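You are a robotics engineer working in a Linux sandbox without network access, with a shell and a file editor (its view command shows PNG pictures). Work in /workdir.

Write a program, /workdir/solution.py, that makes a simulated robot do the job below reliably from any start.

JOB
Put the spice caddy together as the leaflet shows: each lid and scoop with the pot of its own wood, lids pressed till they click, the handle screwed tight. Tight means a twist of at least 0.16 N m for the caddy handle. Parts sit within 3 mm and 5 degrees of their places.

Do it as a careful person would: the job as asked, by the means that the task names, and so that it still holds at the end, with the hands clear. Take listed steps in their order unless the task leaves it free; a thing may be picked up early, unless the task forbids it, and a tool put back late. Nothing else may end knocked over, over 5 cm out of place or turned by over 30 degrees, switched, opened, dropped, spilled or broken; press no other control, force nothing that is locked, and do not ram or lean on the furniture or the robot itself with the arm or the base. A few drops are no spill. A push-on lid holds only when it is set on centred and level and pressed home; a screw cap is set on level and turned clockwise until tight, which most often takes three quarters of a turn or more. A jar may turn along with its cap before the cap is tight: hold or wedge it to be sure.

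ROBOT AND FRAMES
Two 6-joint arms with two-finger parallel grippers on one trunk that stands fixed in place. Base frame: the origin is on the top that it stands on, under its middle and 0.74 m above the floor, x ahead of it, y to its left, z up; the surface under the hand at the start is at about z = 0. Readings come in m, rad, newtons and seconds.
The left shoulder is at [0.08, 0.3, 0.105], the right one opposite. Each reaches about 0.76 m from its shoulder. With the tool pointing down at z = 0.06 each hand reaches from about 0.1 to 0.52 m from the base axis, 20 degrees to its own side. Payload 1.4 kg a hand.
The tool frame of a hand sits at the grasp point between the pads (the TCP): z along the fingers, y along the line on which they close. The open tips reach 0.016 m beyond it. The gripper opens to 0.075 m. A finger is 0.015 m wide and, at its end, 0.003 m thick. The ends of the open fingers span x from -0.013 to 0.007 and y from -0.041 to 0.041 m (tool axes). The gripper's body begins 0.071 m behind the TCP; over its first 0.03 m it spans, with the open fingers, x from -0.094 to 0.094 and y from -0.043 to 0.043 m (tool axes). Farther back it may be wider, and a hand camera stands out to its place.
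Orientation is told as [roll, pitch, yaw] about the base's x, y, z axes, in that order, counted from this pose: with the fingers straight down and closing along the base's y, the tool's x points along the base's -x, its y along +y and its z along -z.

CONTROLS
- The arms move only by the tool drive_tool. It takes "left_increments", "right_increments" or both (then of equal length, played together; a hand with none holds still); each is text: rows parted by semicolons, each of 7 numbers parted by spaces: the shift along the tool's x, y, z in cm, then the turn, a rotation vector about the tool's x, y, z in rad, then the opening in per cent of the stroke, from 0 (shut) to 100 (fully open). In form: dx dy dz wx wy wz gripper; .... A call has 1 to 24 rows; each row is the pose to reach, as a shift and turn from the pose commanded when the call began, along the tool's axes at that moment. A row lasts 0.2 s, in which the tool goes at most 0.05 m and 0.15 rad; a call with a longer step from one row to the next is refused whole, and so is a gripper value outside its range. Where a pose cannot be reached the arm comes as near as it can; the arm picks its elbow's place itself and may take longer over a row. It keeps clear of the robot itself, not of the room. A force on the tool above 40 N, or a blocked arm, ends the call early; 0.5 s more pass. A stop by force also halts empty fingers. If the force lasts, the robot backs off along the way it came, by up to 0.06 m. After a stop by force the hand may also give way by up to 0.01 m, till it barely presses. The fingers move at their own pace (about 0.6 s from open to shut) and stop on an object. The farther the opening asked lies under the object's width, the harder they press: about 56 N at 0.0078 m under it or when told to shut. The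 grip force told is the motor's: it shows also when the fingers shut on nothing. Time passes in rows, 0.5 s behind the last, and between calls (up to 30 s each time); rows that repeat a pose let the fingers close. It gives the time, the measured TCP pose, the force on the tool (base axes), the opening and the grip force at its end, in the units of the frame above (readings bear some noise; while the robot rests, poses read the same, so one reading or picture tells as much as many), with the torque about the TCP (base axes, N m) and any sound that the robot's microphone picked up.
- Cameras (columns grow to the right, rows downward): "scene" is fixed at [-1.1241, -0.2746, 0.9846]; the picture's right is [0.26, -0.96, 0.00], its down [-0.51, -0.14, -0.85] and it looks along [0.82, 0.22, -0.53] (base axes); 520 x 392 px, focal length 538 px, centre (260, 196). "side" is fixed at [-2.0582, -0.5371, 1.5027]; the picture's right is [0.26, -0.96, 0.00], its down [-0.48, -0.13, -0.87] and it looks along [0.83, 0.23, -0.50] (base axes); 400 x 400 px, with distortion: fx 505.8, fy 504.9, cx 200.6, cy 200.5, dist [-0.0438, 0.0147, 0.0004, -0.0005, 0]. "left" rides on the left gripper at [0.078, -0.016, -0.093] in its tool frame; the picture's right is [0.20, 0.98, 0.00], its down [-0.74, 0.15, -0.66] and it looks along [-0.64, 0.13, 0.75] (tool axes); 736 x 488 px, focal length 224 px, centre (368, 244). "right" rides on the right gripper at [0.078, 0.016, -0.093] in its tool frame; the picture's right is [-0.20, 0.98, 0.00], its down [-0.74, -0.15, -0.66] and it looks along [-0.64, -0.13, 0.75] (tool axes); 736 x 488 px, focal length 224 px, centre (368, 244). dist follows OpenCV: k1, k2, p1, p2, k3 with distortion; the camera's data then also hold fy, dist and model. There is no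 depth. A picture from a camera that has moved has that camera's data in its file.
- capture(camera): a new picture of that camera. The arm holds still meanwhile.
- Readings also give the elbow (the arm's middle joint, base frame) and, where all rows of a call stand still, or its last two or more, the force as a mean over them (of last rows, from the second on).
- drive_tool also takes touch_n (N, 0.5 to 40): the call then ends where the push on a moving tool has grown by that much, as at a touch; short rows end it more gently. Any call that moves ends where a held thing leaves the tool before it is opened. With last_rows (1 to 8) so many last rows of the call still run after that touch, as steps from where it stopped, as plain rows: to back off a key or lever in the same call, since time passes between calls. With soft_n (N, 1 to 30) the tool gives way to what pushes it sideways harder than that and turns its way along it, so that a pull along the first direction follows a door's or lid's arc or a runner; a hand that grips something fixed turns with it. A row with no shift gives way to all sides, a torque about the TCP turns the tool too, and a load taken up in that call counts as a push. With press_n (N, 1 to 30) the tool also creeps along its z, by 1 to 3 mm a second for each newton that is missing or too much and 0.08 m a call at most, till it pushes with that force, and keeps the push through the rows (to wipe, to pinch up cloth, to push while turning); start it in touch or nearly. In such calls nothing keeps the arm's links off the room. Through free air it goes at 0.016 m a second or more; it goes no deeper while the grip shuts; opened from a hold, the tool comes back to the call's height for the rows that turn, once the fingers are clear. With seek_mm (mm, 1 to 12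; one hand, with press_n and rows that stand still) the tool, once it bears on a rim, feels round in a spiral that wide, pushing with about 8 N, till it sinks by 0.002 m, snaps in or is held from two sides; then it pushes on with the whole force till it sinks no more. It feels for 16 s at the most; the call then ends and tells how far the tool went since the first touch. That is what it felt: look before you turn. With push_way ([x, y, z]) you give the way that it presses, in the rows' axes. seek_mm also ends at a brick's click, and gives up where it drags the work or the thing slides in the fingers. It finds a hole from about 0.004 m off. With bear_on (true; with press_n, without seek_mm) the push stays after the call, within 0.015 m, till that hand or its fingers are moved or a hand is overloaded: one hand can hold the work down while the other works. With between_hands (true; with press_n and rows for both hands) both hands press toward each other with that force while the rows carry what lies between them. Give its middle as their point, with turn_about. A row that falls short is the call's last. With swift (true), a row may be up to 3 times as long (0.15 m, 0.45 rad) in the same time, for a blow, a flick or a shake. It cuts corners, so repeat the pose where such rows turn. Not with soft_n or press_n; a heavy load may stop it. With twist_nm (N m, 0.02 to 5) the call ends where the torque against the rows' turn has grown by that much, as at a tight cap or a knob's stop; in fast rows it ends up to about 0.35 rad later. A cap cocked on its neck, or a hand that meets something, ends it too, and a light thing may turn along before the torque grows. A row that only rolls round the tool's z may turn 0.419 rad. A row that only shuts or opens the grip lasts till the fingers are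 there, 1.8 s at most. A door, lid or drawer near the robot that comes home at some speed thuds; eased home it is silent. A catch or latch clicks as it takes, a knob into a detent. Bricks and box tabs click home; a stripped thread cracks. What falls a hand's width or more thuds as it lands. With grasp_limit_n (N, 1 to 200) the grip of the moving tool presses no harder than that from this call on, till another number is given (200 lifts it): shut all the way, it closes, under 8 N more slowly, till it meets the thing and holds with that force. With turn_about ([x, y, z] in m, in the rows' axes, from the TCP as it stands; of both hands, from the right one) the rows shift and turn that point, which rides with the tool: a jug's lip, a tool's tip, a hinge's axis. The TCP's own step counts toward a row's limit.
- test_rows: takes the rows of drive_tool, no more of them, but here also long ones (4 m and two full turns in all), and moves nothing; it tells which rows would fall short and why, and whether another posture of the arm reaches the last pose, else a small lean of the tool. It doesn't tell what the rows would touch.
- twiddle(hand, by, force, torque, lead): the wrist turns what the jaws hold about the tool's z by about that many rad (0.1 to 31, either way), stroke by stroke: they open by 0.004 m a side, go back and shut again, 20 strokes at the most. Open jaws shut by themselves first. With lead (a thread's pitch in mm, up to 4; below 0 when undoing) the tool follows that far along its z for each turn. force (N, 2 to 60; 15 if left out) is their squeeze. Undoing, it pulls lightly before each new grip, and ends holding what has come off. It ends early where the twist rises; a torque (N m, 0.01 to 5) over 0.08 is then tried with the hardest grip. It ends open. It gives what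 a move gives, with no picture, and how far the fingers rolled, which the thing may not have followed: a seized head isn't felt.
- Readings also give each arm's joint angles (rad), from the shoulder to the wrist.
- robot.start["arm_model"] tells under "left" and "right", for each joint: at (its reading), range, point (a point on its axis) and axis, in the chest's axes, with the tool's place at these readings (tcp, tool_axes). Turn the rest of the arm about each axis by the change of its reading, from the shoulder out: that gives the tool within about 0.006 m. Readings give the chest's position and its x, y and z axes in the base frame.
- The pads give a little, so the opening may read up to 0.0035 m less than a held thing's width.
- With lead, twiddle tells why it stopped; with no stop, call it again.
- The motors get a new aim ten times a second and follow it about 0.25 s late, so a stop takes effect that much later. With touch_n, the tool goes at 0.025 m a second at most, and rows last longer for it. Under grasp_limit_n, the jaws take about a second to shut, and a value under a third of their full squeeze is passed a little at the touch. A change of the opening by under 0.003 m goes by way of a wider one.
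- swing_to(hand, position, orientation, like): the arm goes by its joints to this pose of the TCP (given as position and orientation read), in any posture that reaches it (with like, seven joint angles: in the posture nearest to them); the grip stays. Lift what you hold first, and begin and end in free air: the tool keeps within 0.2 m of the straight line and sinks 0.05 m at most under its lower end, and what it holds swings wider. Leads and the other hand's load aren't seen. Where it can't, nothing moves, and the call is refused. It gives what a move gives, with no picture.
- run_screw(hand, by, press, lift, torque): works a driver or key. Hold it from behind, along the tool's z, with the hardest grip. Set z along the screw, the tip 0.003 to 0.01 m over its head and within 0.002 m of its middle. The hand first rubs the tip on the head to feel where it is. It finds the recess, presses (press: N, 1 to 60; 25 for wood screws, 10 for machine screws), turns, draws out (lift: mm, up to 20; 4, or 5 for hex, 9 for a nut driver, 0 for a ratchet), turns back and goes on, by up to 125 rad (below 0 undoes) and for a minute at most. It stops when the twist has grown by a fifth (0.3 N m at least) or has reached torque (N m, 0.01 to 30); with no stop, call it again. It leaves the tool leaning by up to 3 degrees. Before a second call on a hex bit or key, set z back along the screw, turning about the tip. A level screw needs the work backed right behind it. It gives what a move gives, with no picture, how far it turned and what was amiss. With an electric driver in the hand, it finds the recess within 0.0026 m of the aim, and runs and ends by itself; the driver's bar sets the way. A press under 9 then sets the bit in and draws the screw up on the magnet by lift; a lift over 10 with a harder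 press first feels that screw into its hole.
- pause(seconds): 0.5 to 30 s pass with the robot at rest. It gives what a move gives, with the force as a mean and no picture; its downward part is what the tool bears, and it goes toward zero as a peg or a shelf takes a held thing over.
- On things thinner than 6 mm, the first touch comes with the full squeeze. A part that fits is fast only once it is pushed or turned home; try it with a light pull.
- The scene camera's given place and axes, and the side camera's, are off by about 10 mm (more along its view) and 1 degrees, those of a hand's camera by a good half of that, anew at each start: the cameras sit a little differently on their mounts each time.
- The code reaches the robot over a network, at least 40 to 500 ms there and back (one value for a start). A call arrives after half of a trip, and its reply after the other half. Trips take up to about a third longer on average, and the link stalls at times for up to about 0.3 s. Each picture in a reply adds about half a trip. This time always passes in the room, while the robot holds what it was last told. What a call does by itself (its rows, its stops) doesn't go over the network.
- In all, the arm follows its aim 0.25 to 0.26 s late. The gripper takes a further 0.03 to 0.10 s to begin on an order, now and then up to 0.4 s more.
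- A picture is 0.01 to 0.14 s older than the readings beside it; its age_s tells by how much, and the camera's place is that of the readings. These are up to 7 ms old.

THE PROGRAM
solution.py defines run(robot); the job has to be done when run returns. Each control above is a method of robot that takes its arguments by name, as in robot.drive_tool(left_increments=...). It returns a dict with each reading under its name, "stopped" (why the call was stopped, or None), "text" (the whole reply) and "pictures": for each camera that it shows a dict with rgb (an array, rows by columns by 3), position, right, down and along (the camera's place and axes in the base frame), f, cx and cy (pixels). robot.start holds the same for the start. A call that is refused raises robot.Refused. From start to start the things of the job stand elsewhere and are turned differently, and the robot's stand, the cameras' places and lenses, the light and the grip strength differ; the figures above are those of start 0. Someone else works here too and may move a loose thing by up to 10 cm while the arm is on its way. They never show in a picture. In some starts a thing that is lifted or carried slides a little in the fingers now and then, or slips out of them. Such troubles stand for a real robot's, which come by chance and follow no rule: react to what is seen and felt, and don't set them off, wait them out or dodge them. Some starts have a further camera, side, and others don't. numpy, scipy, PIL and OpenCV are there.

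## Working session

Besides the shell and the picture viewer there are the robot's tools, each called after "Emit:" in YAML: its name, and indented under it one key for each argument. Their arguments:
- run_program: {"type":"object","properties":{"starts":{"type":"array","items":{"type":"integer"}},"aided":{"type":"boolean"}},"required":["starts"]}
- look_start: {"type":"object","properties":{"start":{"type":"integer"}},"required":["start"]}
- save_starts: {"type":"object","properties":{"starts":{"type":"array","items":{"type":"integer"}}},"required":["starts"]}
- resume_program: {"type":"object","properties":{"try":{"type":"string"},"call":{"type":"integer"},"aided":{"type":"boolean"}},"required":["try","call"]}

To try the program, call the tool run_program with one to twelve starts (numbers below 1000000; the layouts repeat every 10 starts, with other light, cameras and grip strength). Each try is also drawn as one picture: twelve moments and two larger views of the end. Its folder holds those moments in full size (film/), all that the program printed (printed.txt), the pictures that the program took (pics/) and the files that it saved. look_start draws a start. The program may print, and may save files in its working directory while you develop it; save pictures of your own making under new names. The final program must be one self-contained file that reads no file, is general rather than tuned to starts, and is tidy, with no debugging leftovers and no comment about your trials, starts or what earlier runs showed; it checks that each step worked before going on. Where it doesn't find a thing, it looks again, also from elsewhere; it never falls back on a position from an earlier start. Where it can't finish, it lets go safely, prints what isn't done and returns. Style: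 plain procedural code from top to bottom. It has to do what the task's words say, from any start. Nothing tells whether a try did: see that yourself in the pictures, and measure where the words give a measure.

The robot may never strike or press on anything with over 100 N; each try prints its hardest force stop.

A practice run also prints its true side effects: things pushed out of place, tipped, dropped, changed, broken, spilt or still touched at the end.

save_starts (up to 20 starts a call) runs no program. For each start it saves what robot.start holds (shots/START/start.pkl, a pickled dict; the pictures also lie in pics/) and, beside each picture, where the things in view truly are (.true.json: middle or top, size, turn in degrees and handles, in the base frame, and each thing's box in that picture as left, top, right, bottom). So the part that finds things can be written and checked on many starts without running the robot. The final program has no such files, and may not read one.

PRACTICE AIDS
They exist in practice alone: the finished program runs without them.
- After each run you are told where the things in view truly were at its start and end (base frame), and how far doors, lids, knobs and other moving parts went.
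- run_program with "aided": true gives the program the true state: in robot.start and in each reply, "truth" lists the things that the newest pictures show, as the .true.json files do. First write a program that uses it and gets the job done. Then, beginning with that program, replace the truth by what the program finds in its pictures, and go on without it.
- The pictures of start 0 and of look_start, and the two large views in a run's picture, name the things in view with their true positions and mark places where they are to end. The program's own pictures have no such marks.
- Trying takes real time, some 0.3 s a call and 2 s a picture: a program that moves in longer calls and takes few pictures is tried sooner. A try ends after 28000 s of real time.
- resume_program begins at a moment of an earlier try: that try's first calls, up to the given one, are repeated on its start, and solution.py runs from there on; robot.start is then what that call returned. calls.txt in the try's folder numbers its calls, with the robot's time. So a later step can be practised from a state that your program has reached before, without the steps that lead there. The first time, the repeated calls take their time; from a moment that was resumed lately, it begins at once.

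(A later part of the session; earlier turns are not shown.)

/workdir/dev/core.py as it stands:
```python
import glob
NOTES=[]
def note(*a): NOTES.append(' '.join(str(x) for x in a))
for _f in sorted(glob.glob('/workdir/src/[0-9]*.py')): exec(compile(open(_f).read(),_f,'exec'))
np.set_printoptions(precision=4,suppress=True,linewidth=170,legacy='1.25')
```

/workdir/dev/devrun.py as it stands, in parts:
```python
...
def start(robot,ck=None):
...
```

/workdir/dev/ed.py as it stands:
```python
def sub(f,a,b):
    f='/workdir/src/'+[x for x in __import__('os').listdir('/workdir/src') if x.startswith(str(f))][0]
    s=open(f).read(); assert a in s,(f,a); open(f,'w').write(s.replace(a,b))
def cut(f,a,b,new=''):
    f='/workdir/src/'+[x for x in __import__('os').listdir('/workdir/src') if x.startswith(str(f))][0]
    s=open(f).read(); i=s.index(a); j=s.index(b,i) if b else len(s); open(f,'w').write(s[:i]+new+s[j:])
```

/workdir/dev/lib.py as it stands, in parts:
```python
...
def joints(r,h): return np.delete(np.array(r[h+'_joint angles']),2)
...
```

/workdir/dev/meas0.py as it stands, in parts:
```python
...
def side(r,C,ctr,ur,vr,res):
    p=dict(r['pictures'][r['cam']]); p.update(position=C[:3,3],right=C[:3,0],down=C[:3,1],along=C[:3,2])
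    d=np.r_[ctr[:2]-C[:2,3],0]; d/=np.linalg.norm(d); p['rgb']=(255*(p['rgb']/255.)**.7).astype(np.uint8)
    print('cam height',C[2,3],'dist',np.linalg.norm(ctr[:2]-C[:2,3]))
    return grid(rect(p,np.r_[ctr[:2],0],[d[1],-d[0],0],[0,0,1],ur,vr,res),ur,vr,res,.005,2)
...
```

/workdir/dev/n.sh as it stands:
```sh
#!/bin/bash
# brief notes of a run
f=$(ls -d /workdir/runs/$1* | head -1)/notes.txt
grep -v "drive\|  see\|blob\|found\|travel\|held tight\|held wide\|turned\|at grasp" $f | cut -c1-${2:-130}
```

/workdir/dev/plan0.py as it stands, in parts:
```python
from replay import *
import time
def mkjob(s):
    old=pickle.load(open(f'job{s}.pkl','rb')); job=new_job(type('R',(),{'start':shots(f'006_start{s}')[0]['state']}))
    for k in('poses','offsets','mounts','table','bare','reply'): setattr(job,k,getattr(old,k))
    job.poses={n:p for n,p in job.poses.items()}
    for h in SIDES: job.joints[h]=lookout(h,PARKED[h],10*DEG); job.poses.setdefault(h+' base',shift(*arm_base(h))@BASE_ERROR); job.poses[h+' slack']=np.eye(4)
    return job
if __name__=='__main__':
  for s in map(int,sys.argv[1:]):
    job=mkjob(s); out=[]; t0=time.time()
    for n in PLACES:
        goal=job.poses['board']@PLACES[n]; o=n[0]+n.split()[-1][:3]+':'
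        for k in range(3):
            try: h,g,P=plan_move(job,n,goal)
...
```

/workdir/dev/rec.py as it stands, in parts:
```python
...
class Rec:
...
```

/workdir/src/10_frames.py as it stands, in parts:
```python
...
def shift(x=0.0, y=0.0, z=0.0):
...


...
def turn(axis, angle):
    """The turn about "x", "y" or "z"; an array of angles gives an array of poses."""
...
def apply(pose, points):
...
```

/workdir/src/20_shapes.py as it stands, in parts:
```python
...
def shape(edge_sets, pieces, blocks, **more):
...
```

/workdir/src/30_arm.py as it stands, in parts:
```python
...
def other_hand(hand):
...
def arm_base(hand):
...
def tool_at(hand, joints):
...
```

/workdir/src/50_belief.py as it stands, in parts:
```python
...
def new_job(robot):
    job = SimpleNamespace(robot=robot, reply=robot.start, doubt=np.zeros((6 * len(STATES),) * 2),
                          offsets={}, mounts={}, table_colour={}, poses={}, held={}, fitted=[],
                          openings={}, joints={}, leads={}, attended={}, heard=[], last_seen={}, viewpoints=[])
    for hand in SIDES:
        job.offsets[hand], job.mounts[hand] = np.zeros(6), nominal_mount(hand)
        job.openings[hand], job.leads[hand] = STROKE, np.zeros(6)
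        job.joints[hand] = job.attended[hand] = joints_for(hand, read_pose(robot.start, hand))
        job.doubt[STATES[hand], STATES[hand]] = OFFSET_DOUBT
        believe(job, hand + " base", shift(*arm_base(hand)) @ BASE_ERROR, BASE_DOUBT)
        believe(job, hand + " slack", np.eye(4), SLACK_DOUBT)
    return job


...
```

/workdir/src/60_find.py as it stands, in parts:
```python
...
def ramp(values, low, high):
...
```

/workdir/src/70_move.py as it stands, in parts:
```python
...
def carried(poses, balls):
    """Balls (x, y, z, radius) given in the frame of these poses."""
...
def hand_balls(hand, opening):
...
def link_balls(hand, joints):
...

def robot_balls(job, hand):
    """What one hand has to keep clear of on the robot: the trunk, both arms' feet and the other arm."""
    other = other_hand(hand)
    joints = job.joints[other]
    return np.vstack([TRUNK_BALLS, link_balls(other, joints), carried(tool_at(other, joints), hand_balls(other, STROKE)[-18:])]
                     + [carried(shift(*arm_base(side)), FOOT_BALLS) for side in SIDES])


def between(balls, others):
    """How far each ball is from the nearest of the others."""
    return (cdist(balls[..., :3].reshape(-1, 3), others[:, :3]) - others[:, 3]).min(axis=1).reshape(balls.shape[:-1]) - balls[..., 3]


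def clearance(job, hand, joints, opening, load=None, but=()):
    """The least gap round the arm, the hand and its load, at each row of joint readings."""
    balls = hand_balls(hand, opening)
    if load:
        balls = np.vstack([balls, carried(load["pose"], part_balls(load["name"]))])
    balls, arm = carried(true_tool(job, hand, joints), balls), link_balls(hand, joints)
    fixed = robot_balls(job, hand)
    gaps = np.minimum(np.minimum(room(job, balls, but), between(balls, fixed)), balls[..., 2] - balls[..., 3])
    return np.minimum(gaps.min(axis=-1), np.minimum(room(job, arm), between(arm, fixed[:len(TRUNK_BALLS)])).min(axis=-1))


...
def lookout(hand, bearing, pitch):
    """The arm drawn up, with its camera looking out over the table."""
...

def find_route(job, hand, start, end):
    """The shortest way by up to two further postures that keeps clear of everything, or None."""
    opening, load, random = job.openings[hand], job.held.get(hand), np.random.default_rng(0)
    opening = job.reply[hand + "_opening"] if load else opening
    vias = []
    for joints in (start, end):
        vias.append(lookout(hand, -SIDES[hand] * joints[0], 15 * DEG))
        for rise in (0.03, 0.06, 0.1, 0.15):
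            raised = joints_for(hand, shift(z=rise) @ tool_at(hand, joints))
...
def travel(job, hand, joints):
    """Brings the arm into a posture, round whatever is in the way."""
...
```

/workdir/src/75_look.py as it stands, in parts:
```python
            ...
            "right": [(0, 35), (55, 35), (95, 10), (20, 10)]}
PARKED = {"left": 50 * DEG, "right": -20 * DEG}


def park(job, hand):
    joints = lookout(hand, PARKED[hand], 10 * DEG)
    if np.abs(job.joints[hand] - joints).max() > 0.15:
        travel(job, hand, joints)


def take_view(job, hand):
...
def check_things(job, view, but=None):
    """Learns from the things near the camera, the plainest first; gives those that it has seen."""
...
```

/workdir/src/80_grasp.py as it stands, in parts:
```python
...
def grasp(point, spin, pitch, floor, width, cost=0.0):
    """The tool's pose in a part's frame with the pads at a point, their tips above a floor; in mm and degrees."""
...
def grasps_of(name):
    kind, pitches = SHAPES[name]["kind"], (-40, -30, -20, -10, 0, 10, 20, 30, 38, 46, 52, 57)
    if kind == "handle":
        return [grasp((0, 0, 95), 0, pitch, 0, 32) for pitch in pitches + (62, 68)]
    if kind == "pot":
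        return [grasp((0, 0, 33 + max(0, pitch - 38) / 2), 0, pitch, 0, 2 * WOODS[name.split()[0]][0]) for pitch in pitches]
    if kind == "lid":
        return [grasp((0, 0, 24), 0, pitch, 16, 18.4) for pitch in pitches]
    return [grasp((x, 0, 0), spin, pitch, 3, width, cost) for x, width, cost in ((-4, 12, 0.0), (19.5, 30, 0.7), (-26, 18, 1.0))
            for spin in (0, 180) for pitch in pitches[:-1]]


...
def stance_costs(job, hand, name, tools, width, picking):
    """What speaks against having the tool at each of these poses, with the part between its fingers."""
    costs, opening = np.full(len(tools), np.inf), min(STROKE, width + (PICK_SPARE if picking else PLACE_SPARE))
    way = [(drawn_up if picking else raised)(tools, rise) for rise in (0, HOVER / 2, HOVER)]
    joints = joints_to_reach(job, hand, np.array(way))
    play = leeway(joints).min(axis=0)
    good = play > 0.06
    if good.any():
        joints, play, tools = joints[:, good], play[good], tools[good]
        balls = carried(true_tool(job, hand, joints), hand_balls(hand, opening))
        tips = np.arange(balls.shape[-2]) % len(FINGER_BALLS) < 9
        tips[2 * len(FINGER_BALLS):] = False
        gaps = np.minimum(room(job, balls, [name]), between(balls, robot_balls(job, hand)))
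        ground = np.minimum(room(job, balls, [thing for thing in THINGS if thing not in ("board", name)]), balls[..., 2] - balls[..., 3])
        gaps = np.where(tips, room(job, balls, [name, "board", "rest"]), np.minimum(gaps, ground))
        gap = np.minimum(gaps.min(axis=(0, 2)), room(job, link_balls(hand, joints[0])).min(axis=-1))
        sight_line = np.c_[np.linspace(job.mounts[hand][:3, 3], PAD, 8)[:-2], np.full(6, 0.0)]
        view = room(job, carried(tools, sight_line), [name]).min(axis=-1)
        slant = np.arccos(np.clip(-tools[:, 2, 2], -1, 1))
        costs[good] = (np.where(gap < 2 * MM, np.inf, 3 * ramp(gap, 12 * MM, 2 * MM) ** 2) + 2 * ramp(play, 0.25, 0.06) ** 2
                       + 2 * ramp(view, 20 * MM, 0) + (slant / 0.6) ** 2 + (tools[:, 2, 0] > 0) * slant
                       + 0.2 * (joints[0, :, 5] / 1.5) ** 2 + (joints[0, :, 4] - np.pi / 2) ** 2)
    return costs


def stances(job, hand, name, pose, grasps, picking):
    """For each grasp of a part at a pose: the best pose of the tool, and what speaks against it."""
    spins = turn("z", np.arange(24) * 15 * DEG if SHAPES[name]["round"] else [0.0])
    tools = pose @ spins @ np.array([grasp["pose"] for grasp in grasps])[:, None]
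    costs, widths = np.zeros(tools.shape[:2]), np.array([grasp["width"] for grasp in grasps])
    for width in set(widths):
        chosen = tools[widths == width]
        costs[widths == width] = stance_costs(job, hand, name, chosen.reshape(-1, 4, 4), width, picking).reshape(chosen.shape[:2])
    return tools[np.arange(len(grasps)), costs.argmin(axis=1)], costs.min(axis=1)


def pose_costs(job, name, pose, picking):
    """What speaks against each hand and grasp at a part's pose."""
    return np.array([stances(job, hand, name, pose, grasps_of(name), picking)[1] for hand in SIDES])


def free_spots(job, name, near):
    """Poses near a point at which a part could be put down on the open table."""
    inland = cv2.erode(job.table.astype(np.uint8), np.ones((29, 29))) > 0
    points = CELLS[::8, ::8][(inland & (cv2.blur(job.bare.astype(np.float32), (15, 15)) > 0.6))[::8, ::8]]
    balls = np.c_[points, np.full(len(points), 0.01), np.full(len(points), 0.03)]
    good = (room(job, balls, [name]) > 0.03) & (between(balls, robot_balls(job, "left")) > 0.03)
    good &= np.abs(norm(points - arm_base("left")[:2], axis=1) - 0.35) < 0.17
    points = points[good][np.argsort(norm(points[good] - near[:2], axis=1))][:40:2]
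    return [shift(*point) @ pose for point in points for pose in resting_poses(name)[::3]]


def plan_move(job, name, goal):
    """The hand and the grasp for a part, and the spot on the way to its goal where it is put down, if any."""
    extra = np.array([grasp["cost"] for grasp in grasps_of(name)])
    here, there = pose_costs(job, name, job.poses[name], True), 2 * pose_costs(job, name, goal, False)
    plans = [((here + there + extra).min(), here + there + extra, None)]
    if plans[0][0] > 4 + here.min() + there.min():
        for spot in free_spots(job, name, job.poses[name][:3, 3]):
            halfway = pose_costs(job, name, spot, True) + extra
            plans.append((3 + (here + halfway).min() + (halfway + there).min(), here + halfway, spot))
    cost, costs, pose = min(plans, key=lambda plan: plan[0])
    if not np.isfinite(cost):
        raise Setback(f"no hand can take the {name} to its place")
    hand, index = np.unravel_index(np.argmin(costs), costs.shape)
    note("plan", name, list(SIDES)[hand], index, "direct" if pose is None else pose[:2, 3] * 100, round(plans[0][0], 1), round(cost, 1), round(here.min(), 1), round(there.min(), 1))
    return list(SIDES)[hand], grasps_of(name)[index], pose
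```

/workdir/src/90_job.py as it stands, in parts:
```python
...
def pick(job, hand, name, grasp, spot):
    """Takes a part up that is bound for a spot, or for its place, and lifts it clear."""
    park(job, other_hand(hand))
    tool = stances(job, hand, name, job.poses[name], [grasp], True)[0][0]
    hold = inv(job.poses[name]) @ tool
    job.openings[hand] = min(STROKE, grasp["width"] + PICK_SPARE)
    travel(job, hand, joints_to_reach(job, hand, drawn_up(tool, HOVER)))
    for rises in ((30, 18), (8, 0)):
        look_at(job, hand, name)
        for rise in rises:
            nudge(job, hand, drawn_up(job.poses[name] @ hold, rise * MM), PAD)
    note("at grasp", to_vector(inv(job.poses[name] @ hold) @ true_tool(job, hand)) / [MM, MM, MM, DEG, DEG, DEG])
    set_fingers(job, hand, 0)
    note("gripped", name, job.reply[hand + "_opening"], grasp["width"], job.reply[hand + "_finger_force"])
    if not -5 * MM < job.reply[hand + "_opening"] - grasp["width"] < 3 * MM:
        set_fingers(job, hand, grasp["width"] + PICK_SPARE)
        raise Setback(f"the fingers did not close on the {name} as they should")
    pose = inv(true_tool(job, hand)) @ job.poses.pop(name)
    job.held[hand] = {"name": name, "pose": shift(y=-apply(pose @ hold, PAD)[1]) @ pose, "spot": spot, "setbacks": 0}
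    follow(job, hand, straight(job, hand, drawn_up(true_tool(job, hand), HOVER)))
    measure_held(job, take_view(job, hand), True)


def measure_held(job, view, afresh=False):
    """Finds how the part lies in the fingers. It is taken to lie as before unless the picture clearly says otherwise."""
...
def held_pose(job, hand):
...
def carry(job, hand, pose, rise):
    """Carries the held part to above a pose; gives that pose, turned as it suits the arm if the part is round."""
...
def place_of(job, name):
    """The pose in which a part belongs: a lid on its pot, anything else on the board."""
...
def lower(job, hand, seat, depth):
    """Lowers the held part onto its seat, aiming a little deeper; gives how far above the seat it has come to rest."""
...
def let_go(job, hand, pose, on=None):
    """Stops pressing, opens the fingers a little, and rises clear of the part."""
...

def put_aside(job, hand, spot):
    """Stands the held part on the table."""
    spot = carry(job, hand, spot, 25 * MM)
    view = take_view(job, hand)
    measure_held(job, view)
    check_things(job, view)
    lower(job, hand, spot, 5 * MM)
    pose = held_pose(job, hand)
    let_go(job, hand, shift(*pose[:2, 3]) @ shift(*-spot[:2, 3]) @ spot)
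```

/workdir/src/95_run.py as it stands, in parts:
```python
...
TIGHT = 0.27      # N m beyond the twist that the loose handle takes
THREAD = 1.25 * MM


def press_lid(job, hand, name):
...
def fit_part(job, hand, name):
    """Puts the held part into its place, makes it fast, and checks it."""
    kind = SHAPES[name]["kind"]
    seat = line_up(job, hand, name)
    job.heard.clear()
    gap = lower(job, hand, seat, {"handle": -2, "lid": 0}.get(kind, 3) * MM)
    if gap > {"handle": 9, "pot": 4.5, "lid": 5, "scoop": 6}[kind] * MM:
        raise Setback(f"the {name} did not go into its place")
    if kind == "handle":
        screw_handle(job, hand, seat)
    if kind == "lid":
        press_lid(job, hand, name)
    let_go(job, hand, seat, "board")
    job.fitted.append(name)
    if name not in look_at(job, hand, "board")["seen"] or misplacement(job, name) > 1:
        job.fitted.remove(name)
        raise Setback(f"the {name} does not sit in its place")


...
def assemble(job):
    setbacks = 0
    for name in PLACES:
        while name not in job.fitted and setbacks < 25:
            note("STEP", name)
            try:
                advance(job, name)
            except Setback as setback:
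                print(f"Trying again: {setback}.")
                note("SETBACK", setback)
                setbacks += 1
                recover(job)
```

View /workdir/pics/m0.png

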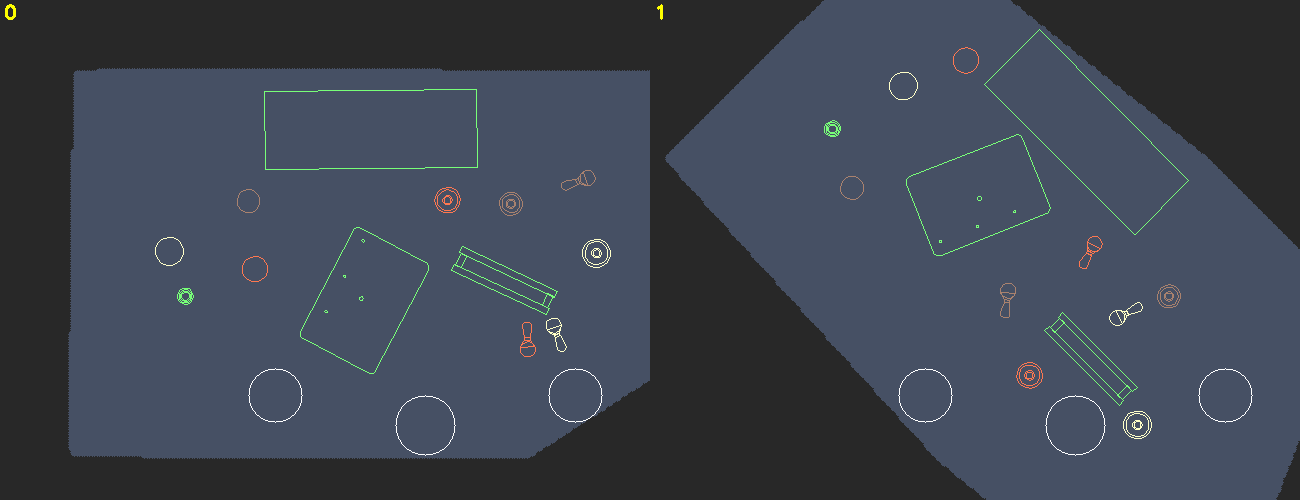

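```bash
cd /workdir/dev; python - <<'E'
from ed import *
cut(80,'def stances','def pose_costs','''def stances(job, hand, name, pose, grasps, picking):
    """For each grasp of a part at a pose: the best pose of the tool, and what speaks against it.

    A round part may be taken from any side. A scoop may be put down leaning a little, and then settles.
    """
    leans = np.array([0] if picking else [0, -7, 7, -13, 13]) * DEG
    variants = turn("z", np.arange(24) * 15 * DEG) if SHAPES[name]["round"] else turn("x", leans)
    tools = pose @ variants @ np.array([grasp["pose"] for grasp in grasps])[:, None]
    costs, widths = np.zeros(tools.shape[:2]), np.array([grasp["width"] for grasp in grasps])
    for width in set(widths):
        chosen = tools[widths == width]
        costs[widths == width] = stance_costs(job, hand, name, chosen.reshape(-1, 4, 4), width, picking).reshape(chosen.shape[:2])
    costs += (np.arccos(variants[:, 2, 2]) / (10 * DEG)) ** 2
    return tools[np.arange(len(grasps)), costs.argmin(axis=1)], costs.min(axis=1)


''')
sub(80,'''        return [grasp((0, 0, 33 + max(0, pitch - 38) / 2), 0, pitch, 0, 2 * WOODS[name.split()[0]][0]) for pitch in pitches]
''','''        return [grasp((0, 0, height), 0, pitch, 0, 2 * WOODS[name.split()[0]][0], cost)
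                for height, cost in ((33, 0.0), (42, 0.5)) for pitch in pitches]
''')
sub(95,'let_go(job, hand, seat, "board")','let_go(job, hand, place_of(job, name), "board")')
cut(90,'def put_aside',None,'''def put_aside(job, hand, spot):
    """Stands the held part on the table."""
    seat = carry(job, hand, spot, 25 * MM)
    view = take_view(job, hand)
    measure_held(job, view)
    check_things(job, view)
    lower(job, hand, seat, 4 * MM)
    let_go(job, hand, shift(*(held_pose(job, hand) - seat)[:2, 3]) @ spot)
''')
E
export OMP_NUM_THREADS=1 OPENBLAS_NUM_THREADS=1; (python plan0.py 20 21 22 23 24 > a.txt &  python plan0.py 25 26 27 28 29 > b.txt; wait); cat a.txt b.txt
```

```text
20 hhan:L68(11.2)L10(0.3) apot:L57(9.9)L0(0.2) cpot:L30(2.6) wpot:L10(0.3) alid:R30(2.5) clid:L0(1.3) wlid:L10(0.6) asco:R10(1.4) csco:L0(4.9)L-10b(1.8) wsco:L0(0.2) 19
21 hhan:L10(0.9) apot:L0(0.2) cpot:L0(0.8) wpot:L10(0.3) alid:L38(3.9) clid:L10(1.1) wlid:R30(2.5) asco:L10e(1.8) csco:R0(4.9)L-10b(1.8) wsco:L0(3.4)L0(0.3) 21
22 hhan:L10(0.7) apot:L10(0.4) cpot:L0(0.5) wpot:L0(0.3) alid:R10(0.6) clid:R20(1.3) wlid:R10(1.0) asco:R-20b(6.1)L10b(1.0) csco:R0(6.2)L-10(3.0) wsco:R0(8.0)L0(4.9) 35
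23 hhan:L38(3.7) apot:L38(4.1) cpot:L52(14.1)L10(6.5) wpot:L20(1.1) alid:L20(1.4) clid:L20(5.3) wlid:L30(2.6) asco:R0(4.6)L20(1.4) csco:L10(4.0) wsco:L10(0.4) 16
24 hhan:L10(0.7) apot:L0(0.4) cpot:L20(5.0)L0(1.3) wpot:L10(0.4) alid:L30(2.8) clid:L10(0.7) wlid:L10(0.6) asco:R0(4.4)L-10(1.1) csco:L-10b(2.2) wsco:R20b(2.7) 12
25 hhan:L20(1.1) apot:L0(0.3) cpot:L0(1.0) wpot:L20(1.1) alid:L10(0.6) clid:L20(1.4) wlid:L20(2.4) asco:R0(4.2)L10b(1.2) csco:L-10b(2.5) wsco:L20b(2.4) 14
26 hhan:L10(0.7) apot:L0(0.2) cpot:L0(1.6) wpot:L0(0.1) alid:R0(3.8)L10(0.8) clid:L30(3.5) wlid:L38(4.4) asco:R10b(3.1) csco:L-10b(2.3) wsco:L0(0.4) 5
27 hhan:L10(2.6) apot:L20(1.1) cpot:L0(1.2) wpot:L0(0.3) alid:L38(4.0) clid:L10(1.1) wlid:L10(0.6) asco:R10(4.3)L-10(1.1) csco:L-20(2.9) wsco:R20(1.8) 12
28 hhan:L30(2.3) apot:L38(4.4) cpot:L10(3.6) wpot:L20(1.1) alid:L20(1.4) clid:L10(1.9) wlid:L10(0.6) asco:L10(1.8) csco:R0(5.5)L-10b(2.4) wsco:L0b(2.7) 12
29 hhan:L20(1.1) apot:L0(0.2) cpot:L20(2.6) wpot:L0(0.2) alid:L0(0.5) clid:L0(1.4) wlid:L20(1.7) asco:R0(4.2)L-10(1.1) csco:R0(5.5)L-10b(2.4) wsco:L0(1.4) 25
```

```bash
cd /workdir/dev; python - <<'E'
from ed import *
sub(80,'good = play > 0.06','good = play > 0.03')
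sub(80,'''(np.where(gap < 2 * MM, np.inf, 3 * ramp(gap, 12 * MM, 2 * MM) ** 2) + 2 * ramp(play, 0.25, 0.06) ** 2
''','''(np.where(gap < -2 * MM, np.inf, 3 * ramp(gap, 12 * MM, 2 * MM) ** 2) + 2 * ramp(play, 0.25, 0.06) ** 2
                       + 15 * ramp(gap, 2 * MM, -2 * MM) + 15 * ramp(play, 0.06, 0.03)
''')
sub(95,'setbacks < 25','setbacks < MOST_SETBACKS')
sub(95,'THREAD = 1.25 * MM\n','THREAD = 1.25 * MM\nMOST_SETBACKS = 20\n')
sub(90,'''    job.held[hand] = {"name": name, "pose": shift(y=-apply(pose @ hold, PAD)[1]) @ pose, "spot": spot, "setbacks": 0}
''','''    job.held[hand] = {"name": name, "pose": shift(y=-apply(pose @ hold, PAD)[1]) @ pose, "spot": spot, "setbacks": 0}
''')
E
cat > ../solution.py <<'E'
import sys; sys.path.insert(0,'/workdir/dev')
from devrun import *
def run(robot):
    core.MOST_SETBACKS=2
    job=start(robot,('016',338)); assemble(job)
E
```

```text
(no output)
```

Emit:
resume_program:
  try: "016_start31"
  call: 163
  aided: true

```text
start 31: the program ran to its end; ended at 316 s after 9 calls; force stops 0; side effects: none; picture: runs/017_start31/film.png
truly, at the start (base frame, m): caddy board middle [0.357, 0.199, 0.017], turned -91.0 degrees; ash spice pot middle [0.333, 0.426, 0.025], turned 156.0 degrees; ash spice scoop middle [0.17, -0.025, 0.007], turned -119.0 degrees; cherry spice pot middle [0.16, 0.487, 0.025], turned -161.0 degrees; cherry spice scoop middle [0.285, -0.256, 0.007], turned 140.0 degrees; walnut spice pot middle [0.215, 0.631, 0.025], turned 115.0 degrees; walnut spice scoop middle [0.223, 0.132, 0.007], turned 122.0 degrees; ash pot lid middle [0.564, -0.063, 0.016], turned -101.0 degrees; cherry pot lid middle [0.384, 0.013, 0.016], turned 116.0 degrees; walnut pot lid middle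 [0.488, -0.27, 0.016], turned -142.0 degrees; caddy handle middle [0.385, 0.544, 0.056], turned -165.0 degrees; leaflet middle [0.571, 0.304, 0.133], turned -92.0 degrees; oiled scoop middle [0.341, -0.543, 0.024], turned 0.0 degrees; scoop rest middle [0.266, -0.08, 0.007], turned -90.0 degrees; oiled scoop middle [0.341, -0.634, 0.024], turned 0.0 degrees; oiled scoop rest middle [0.336, -0.635, 0.007], turned -90.0 degrees
truly, at the end (base frame, m): caddy board middle [0.259, 0.222, 0.017], turned -96.0 degrees; ash spice pot middle [0.333, 0.426, 0.025], turned 156.0 degrees; ash spice scoop middle [0.075, -0.019, 0.007], turned -175.0 degrees; cherry spice pot middle [0.16, 0.487, 0.025], turned -161.0 degrees; cherry spice scoop middle [0.285, -0.256, 0.007], turned 140.0 degrees; walnut spice pot middle [0.215, 0.631, 0.025], turned 115.0 degrees; walnut spice scoop middle [0.155, 0.152, 0.007], turned 91.0 degrees; ash pot lid middle [0.564, -0.063, 0.016], turned -101.0 degrees; cherry pot lid middle [0.384, 0.013, 0.016], turned 116.0 degrees; walnut pot lid middle [0.488, -0.27, 0.016], turned -142.0 degrees; caddy handle middle [0.252, 0.223, 0.076], turned 158.0 degrees; scoop rest middle [0.266, -0.08, 0.007], turned -90.0 degrees; oiled spoon middle [0.158, -0.531, 0.02], turned 0.0 degrees; oiled scoop middle [0.341, -0.543, 0.024], turned 0.0 degrees; oiled spoon middle [0.158, -0.6, 0.02], turned 0.0 degrees; oiled spoon rest middle [0.162, -0.635, 0.007], turned -90.0 degrees
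Trying again: the ash scoop is not where it was.
Trying again: the ash scoop is not where it was.
```

Emit:
resume_program:
  try: "016_start31"
  call: 338
  aided: true

```text
start 31: the program ran to its end; ended at 1193 s after 238 calls; force stops 0; side effects: none; picture: runs/018_start31/film.png
truly, at the start (base frame, m): caddy board middle [0.357, 0.199, 0.017], turned -91.0 degrees; ash spice pot middle [0.333, 0.426, 0.025], turned 156.0 degrees; ash spice scoop middle [0.17, -0.025, 0.007], turned -119.0 degrees; cherry spice pot middle [0.16, 0.487, 0.025], turned -161.0 degrees; cherry spice scoop middle [0.285, -0.256, 0.007], turned 140.0 degrees; walnut spice pot middle [0.215, 0.631, 0.025], turned 115.0 degrees; walnut spice scoop middle [0.223, 0.132, 0.007], turned 122.0 degrees; ash pot lid middle [0.564, -0.063, 0.016], turned -101.0 degrees; cherry pot lid middle [0.384, 0.013, 0.016], turned 116.0 degrees; walnut pot lid middle [0.488, -0.27, 0.016], turned -142.0 degrees; caddy handle middle [0.385, 0.544, 0.056], turned -165.0 degrees; leaflet middle [0.571, 0.304, 0.133], turned -92.0 degrees; oiled scoop middle [0.341, -0.543, 0.024], turned 0.0 degrees; scoop rest middle [0.266, -0.08, 0.007], turned -90.0 degrees; oiled scoop middle [0.341, -0.634, 0.024], turned 0.0 degrees; oiled scoop rest middle [0.336, -0.635, 0.007], turned -90.0 degrees
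truly, at the end (base frame, m): caddy board middle [0.358, 0.201, 0.017], turned -91.0 degrees; ash spice pot middle [0.406, 0.28, 0.036], turned 130.0 degrees; ash spice scoop middle [0.303, 0.281, 0.024], turned -91.0 degrees; cherry spice pot middle [0.404, 0.199, 0.036], turned 169.0 degrees; cherry spice scoop middle [0.06, -0.126, 0.007], turned 179.0 degrees; walnut spice pot middle [0.402, 0.119, 0.036], turned 26.0 degrees; walnut spice scoop middle [0.223, 0.132, 0.007], turned 122.0 degrees; ash pot lid middle [0.406, 0.28, 0.071], turned -72.0 degrees; cherry pot lid middle [0.404, 0.199, 0.071], turned -166.0 degrees; walnut pot lid middle [0.402, 0.119, 0.072], turned -94.0 degrees; caddy handle middle [0.35, 0.201, 0.076], turned 138.0 degrees; scoop rest middle [0.266, -0.08, 0.007], turned -90.0 degrees; oiled spoon middle [0.158, -0.531, 0.02], turned 0.0 degrees; leaflet middle [0.571, 0.304, 0.133], turned -92.0 degrees
Trying again: the fingers did not close on the cherry scoop as they should.
Trying again: the fingers did not close on the cherry scoop as they should.
```

```bash
cd /workdir; grep "scoop\|held\|line up\|lowered\|SETB" runs/018_start31/notes.txt | grep -v "see.*scoop 0.[0-9]* [0-9][0-9] x"| cut -c1-110
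```

```text
338 STEP ash scoop
338 plan ash scoop left 49 direct 1.8 1.8 0.0 0.7
342    see ash scoop 0.83 81 1.0 [ 2.1  0.2 -1.7  0.   0.1 -0.1]
342    see cherry scoop 0.81 44 0.9 [-0.  -0.2 -0.7 -0.1 -0.1  0. ]
345    see ash scoop 0.81 83 0.3 [ 0.4 -0.4 -0.   0.   0.   0.1]
345    see cherry scoop 0.8 37 0.4 [-0.1 -0.1 -0.2 -0.1 -0.   0. ]
348 gripped ash scoop 0.0166 0.018 54.8
350    held tight 0.69 34 [ 0.1 -0.1 -0.  -0.   0.2 -0.1]
350    held wide 0.86 46 [-0.3 -0.8  0.4  0.4  0.4 -1.7]
352    see walnut scoop 0.82 50 1.2 [-0.1 -0.8 -1.1 -0.3  0.  -0. ]
352    held tight 0.79 42 [-0.  0.  0.  0. -0. -0.]
352    held wide 0.8 43 [-0.5 -0.   0.3  0.7  0.3 -0.2]
354 line up [ 1.1  1.2 24.2  0.1 -1.2 -0.4]
355    see walnut scoop 0.89 54 0.3 [-0.3  0.1 -0.1 -0.1 -0.   0. ]
355    held tight 0.7 37 [ 0.  -0.   0.   0.   0.1 -0. ]
355    held wide 0.76 40 [-0.   0.1 -0.   0.5  0.5 -0.2]
357 line up [ 0.3  0.3 15.7  0.3 -0.   0.2]
358 lowered [ 0.4  0.3 -0.5  0.2  0.2 -0. ]
362    see ash scoop 0.78 51 0.5 [-0.2  0.4 -0.4 -0.   0.2  0.8]
362    see walnut scoop 0.82 49 1.0 [ 0.3  0.7  0.1 -0.  -0.  -0.1]
362 placed ash scoop [-0.3  0.4 -0.5 -0.   0.2  0.8]
362 STEP cherry scoop
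362 plan cherry scoop right 15 [10.  8.] 10.2 4.9 0.0 0.8
365    see cherry scoop 0.93 109 1.3 [ 2.2 -1.8 -3.1 -0.1 -0.1  0.2]
368    see cherry scoop 0.96 121 0.8 [-0.5  0.  -0.4 -0.2 -0.   0.4]
371 gripped cherry scoop 0.0145 0.012 55.2
373    held tight 0.24 24 [ 0.2 -0.  -0.3 -0.   0.  -0. ]
373    held wide 0.95 97 [ 3.4 -0.5  1.1 -1.3  0.9 -0.6]
376    held tight 0.92 94 [-0.1 -0.  -0.  -0.  -0.2 -0. ]
376    see walnut scoop 0.91 123 1.5 [ 0.3 -1.  -1.1 -0.  -0.   0. ]
376    see ash scoop 0.9 52 0.8 [ 0.3  0.1 -0.1 -0.7  0.1  0. ]
377 lowered [-0.4  1.8 -0.3  0.1 -0.2  0.2]
380 STEP cherry scoop
380 plan cherry scoop right 15 [  6. -12.] 6.2 5.2 0.1 0.8
382    see cherry scoop 0.99 118 1.3 [ 3.   1.4 -0.8 -0.7 -0.1 -0.3]
382    see walnut scoop 0.92 121 1.1 [-0.  -0.5 -0.3 -0.  -0.   0. ]
382    see ash scoop 0.9 73 0.7 [ 0.2  0.2 -0.1  0.1 -0.   0. ]
385    see cherry scoop 0.96 121 0.8 [-0.3 -0.3 -0.6 -0.5  0.   0. ]
385    see walnut scoop 0.95 131 0.9 [ 0.2 -0.1 -0.6  0.1 -0.  -0. ]
385    see ash scoop 0.81 29 0.5 [ 0.1  0.1  0.1 -0.1 -0.  -0.1]
388 gripped cherry scoop 0.0148 0.012 55.4
390    held tight 0.72 73 [ 0.8  0.1 -0.3  0.   0.   0.2]
390    held wide 0.91 92 [ 3.4 -0.5  2.1 -1.3 -0.3  0.3]
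392    held tight 0.95 97 [-0.  -0.   0.  -0.  -0.1  0. ]
393 lowered [-0.1  1.1 -1.2 -0.  -0.   0.1]
396 STEP cherry scoop
396 plan cherry scoop right 15 [10.  8.] 7.1 5.0 0.1 0.8
398    see cherry scoop 0.92 110 0.7 [ 1.5 -0.3 -2.1 -0.  -0.1 -0.5]
401    see cherry scoop 0.96 119 0.8 [-0.7  0.4  0.  -0.6 -0.1  0.1]
404 gripped cherry scoop 0.0148 0.012 55.1
406    held tight 0.33 33 [ 0.2 -0.  -0.3 -0.   0.1 -0.1]
406    held wide 0.93 96 [ 3.4 -0.5  1.2 -3.1  0.6  0.7]
408    held tight 0.94 97 [-0. -0.  0. -0. -0. -0.]
408    see walnut scoop 0.93 123 0.8 [ 0.1 -0.4 -0.4 -0.1  0.   0. ]
408    see ash scoop 0.88 69 0.3 [ 0.   0.1  0.   0.   0.  -0. ]
409 lowered [-1.3  0.   0.2  0.1  0.1 -0.1]
412 STEP cherry scoop
412 plan cherry scoop right 15 [ 10. -12.] 6.2 6.1 0.1 0.8
414    see cherry scoop 0.97 118 1.2 [ 2.4  1.2 -0.1 -0.9  0.2 -0.4]
414    see walnut scoop 0.93 122 1.1 [-0.  -0.5 -0.2  0.  -0.1  0. ]
414    see ash scoop 0.88 70 0.5 [ 0.1  0.1 -0.1 -0.  -0.   0. ]
417    see cherry scoop 0.99 123 0.6 [-0.2  0.1 -0.3 -0.4 -0.1 -0.1]
417    see walnut scoop 0.93 128 0.6 [ 0.2 -0.2 -0.3  0.1 -0.1 -0. ]
417    see ash scoop 0.81 25 0.4 [ 0.1  0.1  0.1 -0.  -0.  -0. ]
420 gripped cherry scoop 0.0146 0.012 55.0
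422    held tight 0.66 68 [ 0.7  0.  -0.4 -0.   0.4  0.1]
422    held wide 0.91 93 [ 3.9 -0.7  1.8 -1.3 -1.5 -0.1]
424    held tight 0.95 98 [-0.   0.   0.1 -0.  -0.1  0. ]
425 lowered [ 0.3  0.6 -0.6  0.2 -0.1  0.2]
428 STEP cherry scoop
428 plan cherry scoop right 15 [14.  8.] inf 5.0 0.1 0.8
430    see cherry scoop 0.92 108 0.8 [ 0.9  0.2 -2.1  0.  -0.2 -1.5]
433    see cherry scoop 0.99 124 0.5 [ 0.4  0.2  0.2 -0.4  0.  -0.2]
436 gripped cherry scoop 0.0149 0.012 55.2
438    held tight 0.62 63 [0.6 0.1 0.1 0.  0.3 0.1]
438    held wide 0.92 96 [ 4.1 -0.3  3.2  0.8 -3.  -0.1]
440    held tight 0.91 94 [ 0.1 -0.  -0.  -0.  -0.   0. ]
440    see walnut scoop 0.96 68 0.7 [ 0.2 -0.1  0.1  0.  -0.  -0.1]
441 lowered [-1.4  0.2  1.8  0.1  0.3 -0.1]
444 STEP cherry scoop
444 plan cherry scoop right 15 [  6. -12.] 6.0 5.5 0.0 0.8
446    see cherry scoop 0.97 112 0.7 [ 1.  -0.7  0.8 -0.4 -0.  -0. ]
446    see walnut scoop 0.98 48 0.9 [ 0.1  0.2 -0.  -0.   0.  -0. ]
449    see cherry scoop 0.94 119 0.5 [-0.2 -0.   0.4 -0.4 -0.1 -0.1]
449    see walnut scoop 0.97 40 0.6 [ 0.1  0.1  0.1  0.   0.  -0. ]
452 gripped cherry scoop 0.0139 0.012 55.4
454    held tight 0.52 52 [ 0.8  0.  -0.5  0.   0.4  0.1]
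454    held wide 0.93 96 [ 3.5 -0.6  1.1 -1.2 -1.   0.3]
456    held tight 0.96 98 [ 0.1  0.   0.1 -0.  -0.1  0.1]
456    see walnut scoop 0.9 101 1.3 [ 0.2 -0.8 -2.7  0.4 -0.5 -0.2]
457 lowered [ 1.4 -0.4  1.4  0.1  0.2  0.2]
460 STEP cherry scoop
460 plan cherry scoop right 15 [14.  8.] 6.6 4.9 0.1 0.8
462    see cherry scoop 0.91 107 0.4 [-0.6  1.   0.4 -0.1  0.2 -0. ]
462    see walnut scoop 0.92 94 1.8 [ 1.8  0.4 -0.1  0.1 -0.2  0.2]
465    see cherry scoop 0.97 122 0.8 [-0.9  0.  -0.3 -0.5 -0.1 -0.1]
465    see walnut scoop 0.94 107 1.9 [-1.7 -0.9 -0.2  0.1 -0.1 -0.2]
468 gripped cherry scoop 0.015 0.012 55.3
470    held tight 0.3 31 [ 0.3  0.  -0.2 -0.   0.1  0. ]
470    held wide 0.96 99 [ 3.7 -0.1  1.4 -1.6  0.1  1. ]
472    held tight 0.9 93 [-0.1 -0.1 -0.1 -0.   0.1 -0.1]
472    held wide 0.93 97 [ 0.1 -0.6  0.4 -1.2 -0.  -0.1]
472    see walnut scoop 0.97 59 0.3 [ 0.1 -0.1 -0.   0.   0.  -0. ]
473 lowered [-2.3  0.9  0.6 -0.1  0.3  0.1]
476 STEP cherry scoop
476 plan cherry scoop right 15 [  6. -12.] 6.0 5.6 0.0 0.8
478    see cherry scoop 0.96 114 1.3 [ 1.   2.4  0.8 -0.9  0.  -0.5]
478    see walnut scoop 0.98 52 0.7 [-0.  -0.2  0.1  0.  -0.  -0. ]
481    see cherry scoop 0.97 120 0.3 [ 0.1 -0.1  0.1 -0.4 -0.1 -0.1]
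481    see walnut scoop 1.0 42 0.4 [ 0.1  0.1  0.1  0.   0.  -0. ]
484 gripped cherry scoop 0.0151 0.012 54.9
485 SETBACK the fingers did not close on the cherry scoop as they should
486 STEP cherry scoop
486 plan cherry scoop right 15 [  6. -12.] 6.0 5.6 0.0 0.8
488    see cherry scoop 0.96 117 3.8 [ 6.2 -0.4  0.2 -0.1 -0.1 -1. ]
488    see walnut scoop 0.99 45 0.4 [ 0.1  0.1  0.1  0.   0.  -0. ]
491    see cherry scoop 0.96 118 0.6 [-0.   0.6 -0.2 -0.1 -0.  -0.3]
491    see walnut scoop 1.0 35 0.4 [ 0.1  0.   0.1  0.  -0.  -0. ]
494 gripped cherry scoop 0.0137 0.012 55.0
496    held tight 0.23 23 [ 0.  -0.  -0.2 -0.   0.3 -0. ]
496    held wide 0.93 94 [ 3.6 -0.7  0.1 -1.4 -0.2 -0.2]
498    held tight 0.97 98 [ 0.   0.   0.1 -0.  -0.1  0.1]
498    see walnut scoop 0.91 101 1.1 [ 1.4 -0.1 -2.6  0.3 -0.3 -0. ]
499 lowered [ 0.1 -1.   1.4 -0.5  0.2  0.1]
502 STEP cherry scoop
502 plan cherry scoop right 15 [14.  8.] 6.6 4.9 0.1 0.8
504    see cherry scoop 0.91 108 0.6 [-0.8  1.1  0.7 -0.2 -0.1 -0.5]
504    see walnut scoop 0.89 90 0.6 [ 0.4  0.  -0.3  0.1 -0.1  0. ]
507    see cherry scoop 0.94 118 0.8 [-1.  -0.1 -0.6 -0.3  0.  -0.1]
507    see walnut scoop 0.95 108 1.7 [-1.5 -0.9  0.   0.  -0.1 -0.2]
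510 gripped cherry scoop 0.0147 0.012 55.2
512    held tight 0.83 84 [ 0.3  0.1  0.2 -0.   0.2  0.2]
512    held wide 0.96 98 [ 1.7 -0.4  1.7 -1.1 -0.2  0.2]
514    held tight 0.91 94 [ 0.  -0.  -0.1 -0.  -0.2 -0. ]
514    see walnut scoop 0.96 60 0.3 [ 0.  -0.2 -0.   0.   0.  -0. ]
515 lowered [ 1.   0.4  1.2 -0.1  0.1 -0.4]
518 STEP cherry scoop
518 plan cherry scoop right 15 [  6. -12.] 6.0 5.5 0.0 0.8
520    see cherry scoop 0.97 115 1.2 [ 1.7  1.5  1.2 -0.5 -0.1 -0.8]
520    see walnut scoop 1.0 44 0.3 [ 0.1 -0.   0.1  0.  -0.  -0. ]
523    see cherry scoop 0.94 118 1.0 [-0.3  1.1 -0.1 -0.5 -0.2 -0.5]
523    see walnut scoop 0.99 39 0.4 [ 0.1 -0.   0.1  0.  -0.  -0. ]
526 gripped cherry scoop 0.0134 0.012 54.8
528    held tight 0.26 25 [-0.1 -0.  -0.1 -0.   0.1 -0. ]
528    held wide 0.93 93 [ 4.1 -0.6  0.1 -1.2  0.3  0.6]
530    held tight 0.96 97 [ 0.1  0.1  0.1  0.  -0.   0.1]
530    see walnut scoop 0.91 102 1.0 [ 0.8 -0.1 -2.6  0.3 -0.3 -0. ]
531 lowered [ 1.4 -0.   1.4 -0.2  0.1 -0. ]
534 STEP cherry scoop
534 plan cherry scoop right 15 [14.  8.] 6.6 4.9 0.1 0.8
536    see cherry scoop 0.92 109 0.5 [-1.   0.9  0.3 -0.3  0.1 -0.4]
536    see walnut scoop 0.92 95 1.1 [ 1.   0.  -0.1  0.1 -0.2  0.1]
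539    see cherry scoop 0.93 116 0.8 [-0.8 -0.  -0.4 -0.4 -0.1 -0.1]
539    see walnut scoop 0.94 106 1.4 [-1.3 -0.8 -0.3  0.1 -0.  -0.2]
542 gripped cherry scoop 0.0145 0.012 55.1
544    held tight 0.61 61 [ 0.8  0.1 -0.2  0.   0.1  0.2]
544    held wide 0.96 99 [ 3.6 -0.3  2.1 -1.  -0.7  0.1]
546    held tight 0.91 93 [-0.1 -0.  -0.1 -0.  -0.1 -0.1]
546    see walnut scoop 0.98 65 0.2 [-0.  -0.2 -0.1 -0.   0.  -0. ]
547 lowered [-0.7 -0.9  1.3 -0.3 -0.2 -0. ]
550 STEP cherry scoop
550 plan cherry scoop right 15 [  6. -12.] 6.0 5.5 0.0 0.8
552    see cherry scoop 0.97 116 1.4 [ 1.4  2.2  1.1 -0.8  0.  -0.4]
552    see walnut scoop 0.98 54 0.5 [-0.  -0.2  0.  -0.  -0.  -0. ]
555    see cherry scoop 0.94 117 0.7 [-0.  -0.  -0.4 -0.4 -0.2 -0.1]
555    see walnut scoop 1.0 42 0.4 [ 0.1  0.1  0.1  0.   0.  -0. ]
558 gripped cherry scoop 0.0149 0.012 55.4
560    held tight 0.21 22 [ 0.3  0.  -0.3 -0.   0.4 -0. ]
560    held wide 0.9 93 [ 5.8 -0.4  0.5  0.4  0.2 -0.2]
562    held tight 0.93 97 [ 0.1  0.1  0.1  0.  -0.2  0.1]
562    see walnut scoop 0.92 100 1.0 [-1.  -1.2 -2.3  0.3 -0.3 -0.2]
563 lowered [-0.3  1.   1.4 -0.3  0.  -0.2]
566 STEP cherry scoop
566 plan cherry scoop right 15 [14.  8.] 6.6 4.9 0.1 0.8
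568    see cherry scoop 0.91 107 0.6 [-0.7  1.3  0.1 -0.2  0.2 -0.3]
568    see walnut scoop 0.94 97 2.1 [ 1.9  0.7 -0.6  0.2 -0.2  0.3]
571    see cherry scoop 0.94 118 0.7 [-0.4 -0.5 -0.4 -0.3 -0.1 -0. ]
571    see walnut scoop 0.93 107 0.6 [ 0.1 -0.2  0.4 -0.  -0.1 -0. ]
574 gripped cherry scoop 0.0151 0.012 55.0
575 SETBACK the fingers did not close on the cherry scoop as they should
```

```bash
cd /workdir/dev; python - <<'E'
from ed import *
cut(70,'def robot_balls','def between','''def robot_balls(other, joints):
    """What one hand has to keep clear of on the robot: the trunk, both arms' feet and the other arm."""
    return np.vstack([TRUNK_BALLS, link_balls(other, joints), carried(tool_at(other, joints), hand_balls(other, STROKE)[-18:])]
                     + [carried(shift(*arm_base(side)), FOOT_BALLS) for side in SIDES])


''')
sub(70,'fixed = robot_balls(job, hand)','fixed = robot_balls(other_hand(hand), job.joints[other_hand(hand)])')
sub(70,'def find_route','''PARKED = {"left": lookout("left", 50 * DEG, 10 * DEG), "right": lookout("right", -20 * DEG, 10 * DEG)}


def find_route''')
sub(75,'PARKED = {"left": 50 * DEG, "right": -20 * DEG}\n','')
sub(75,'''    joints = lookout(hand, PARKED[hand], 10 * DEG)
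    if np.abs(job.joints[hand] - joints).max() > 0.15:
        travel(job, hand, joints)
''','''    if np.abs(job.joints[hand] - PARKED[hand]).max() > 0.15:
        travel(job, hand, PARKED[hand])
''')
sub(80,'between(balls, robot_balls(job, hand)))','between(balls, robot_balls(other_hand(hand), PARKED[other_hand(hand)])))')
sub(80,'robot_balls(job, "left")','robot_balls("right", PARKED["right"])')
sub(80,'''    return [grasp((x, 0, 0), spin, pitch, 3, width, cost) for x, width, cost in ((-4, 12, 0.0), (19.5, 30, 0.7), (-26, 18, 1.0))
            for spin in (0, 180) for pitch in pitches[:-1]]
''','''    return [grasp((x, 0, 0), spin, pitch, 3, width, cost) for spin, neck in ((0, -4), (180, -9.5))
            for x, width, cost in ((neck, 14, 0.0), (19.5, 30, 0.7), (-26, 18, 1.0)) for pitch in pitches[:-1]]
''')
sub(80,'plans.append((3 + (here','plans.append((3 + 6 * job.detours.count(name) + (here')
sub(80,'if plans[0][0] > 4 + here.min() + there.min():','if plans[0][0] > 4 + 6 * job.detours.count(name) + here.min() + there.min():')
sub(50,'heard=[],','heard=[], detours=[],')
sub(90,'''    let_go(job, hand, shift(*(held_pose''','''    job.detours.append(job.held[hand]["name"])
    let_go(job, hand, shift(*(held_pose''')
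sub(95,'''        while name not in job.fitted and setbacks < MOST_SETBACKS:''','''        while name not in job.fitted and setbacks < MOST_SETBACKS and job.detours.count(name) < 6:''')
E
sed -i 's/lookout(h,PARKED\[h\],10\*DEG)/PARKED[h]/' plan0.py
cat > ../solution.py <<'E'
import sys; sys.path.insert(0,'/workdir/dev')
from devrun import *
def run(robot):
    core.MOST_SETBACKS=2
    job=start(robot,('018',362)); assemble(job)
E
```

```text
(no output)
```

Emit:
resume_program:
  try: "018_start31"
  call: 362
  aided: true

```text
start 31: the program ran to its end; ended at 829 s after 70 calls; force stops 0; side effects: caddy walnut lid on the floor; caddy tray is still touched; caddy cherry scoop is still touched; picture: runs/019_start31/film.png
truly, at the start (base frame, m): caddy board middle [0.357, 0.199, 0.017], turned -91.0 degrees; ash spice pot middle [0.333, 0.426, 0.025], turned 156.0 degrees; ash spice scoop middle [0.17, -0.025, 0.007], turned -119.0 degrees; cherry spice pot middle [0.16, 0.487, 0.025], turned -161.0 degrees; cherry spice scoop middle [0.285, -0.256, 0.007], turned 140.0 degrees; walnut spice pot middle [0.215, 0.631, 0.025], turned 115.0 degrees; walnut spice scoop middle [0.223, 0.132, 0.007], turned 122.0 degrees; ash pot lid middle [0.564, -0.063, 0.016], turned -101.0 degrees; cherry pot lid middle [0.384, 0.013, 0.016], turned 116.0 degrees; walnut pot lid middle [0.488, -0.27, 0.016], turned -142.0 degrees; caddy handle middle [0.385, 0.544, 0.056], turned -165.0 degrees; leaflet middle [0.571, 0.304, 0.133], turned -92.0 degrees; oiled scoop middle [0.341, -0.543, 0.024], turned 0.0 degrees; scoop rest middle [0.266, -0.08, 0.007], turned -90.0 degrees; oiled scoop middle [0.341, -0.634, 0.024], turned 0.0 degrees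; oiled scoop rest middle [0.336, -0.635, 0.007], turned -90.0 degrees
truly, at the end (base frame, m): caddy board middle [0.088, 0.482, 0.166], turned 65.0 degrees; ash spice scoop middle [0.104, 0.387, 0.143], turned 66.0 degrees; cherry spice pot middle [-0.453, 0.453, -0.714], turned -102.0 degrees; cherry spice scoop middle [0.136, 0.452, 0.179], turned 64.0 degrees; walnut spice pot middle [-0.615, 1.528, -0.717], turned -65.0 degrees; walnut spice scoop middle [0.223, 0.132, 0.007], turned 122.0 degrees; walnut pot lid middle [-2.914, -1.932, -0.717], turned -144.0 degrees; caddy handle middle [0.08, 0.459, 0.22], turned -65.0 degrees; scoop rest middle [0.266, -0.08, 0.007], turned -90.0 degrees; oiled spoon middle [0.158, -0.531, 0.02], turned 0.0 degrees; oiled scoop middle [0.341, -0.543, 0.024], turned 0.0 degrees; oiled spoon middle [0.158, -0.6, 0.02], turned 0.0 degrees; oiled spoon rest middle [0.162, -0.635, 0.007], turned -90.0 degrees
Trying again: the board is not where it was.
Trying again: the board is not to be found.
```

```bash
cd /workdir; dev/n.sh 019 | grep -v STEP | head -40
```

```text
362 plan cherry scoop right 37 [10.  8.] 6.2 4.9 0.0 0.8
371 gripped cherry scoop 0.0157 0.014 54.6
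377 lowered [-0.6  1.6  0.3  0.4 -0.1  0.2]
380 plan cherry scoop left 14 direct 1.8 1.8 0.0 0.8
390 gripped cherry scoop 0.0278 0.03 54.9
396 line up [-0.4  0.6 26.4  0.1  0.   0.1]
399 line up [-0.2  0.  15.1 -0.1 -0.   0.4]
400 lowered [-0.1  0.  -0.2  0.1 -0.1  0.2]
404 SETBACK the board is not where it was
```

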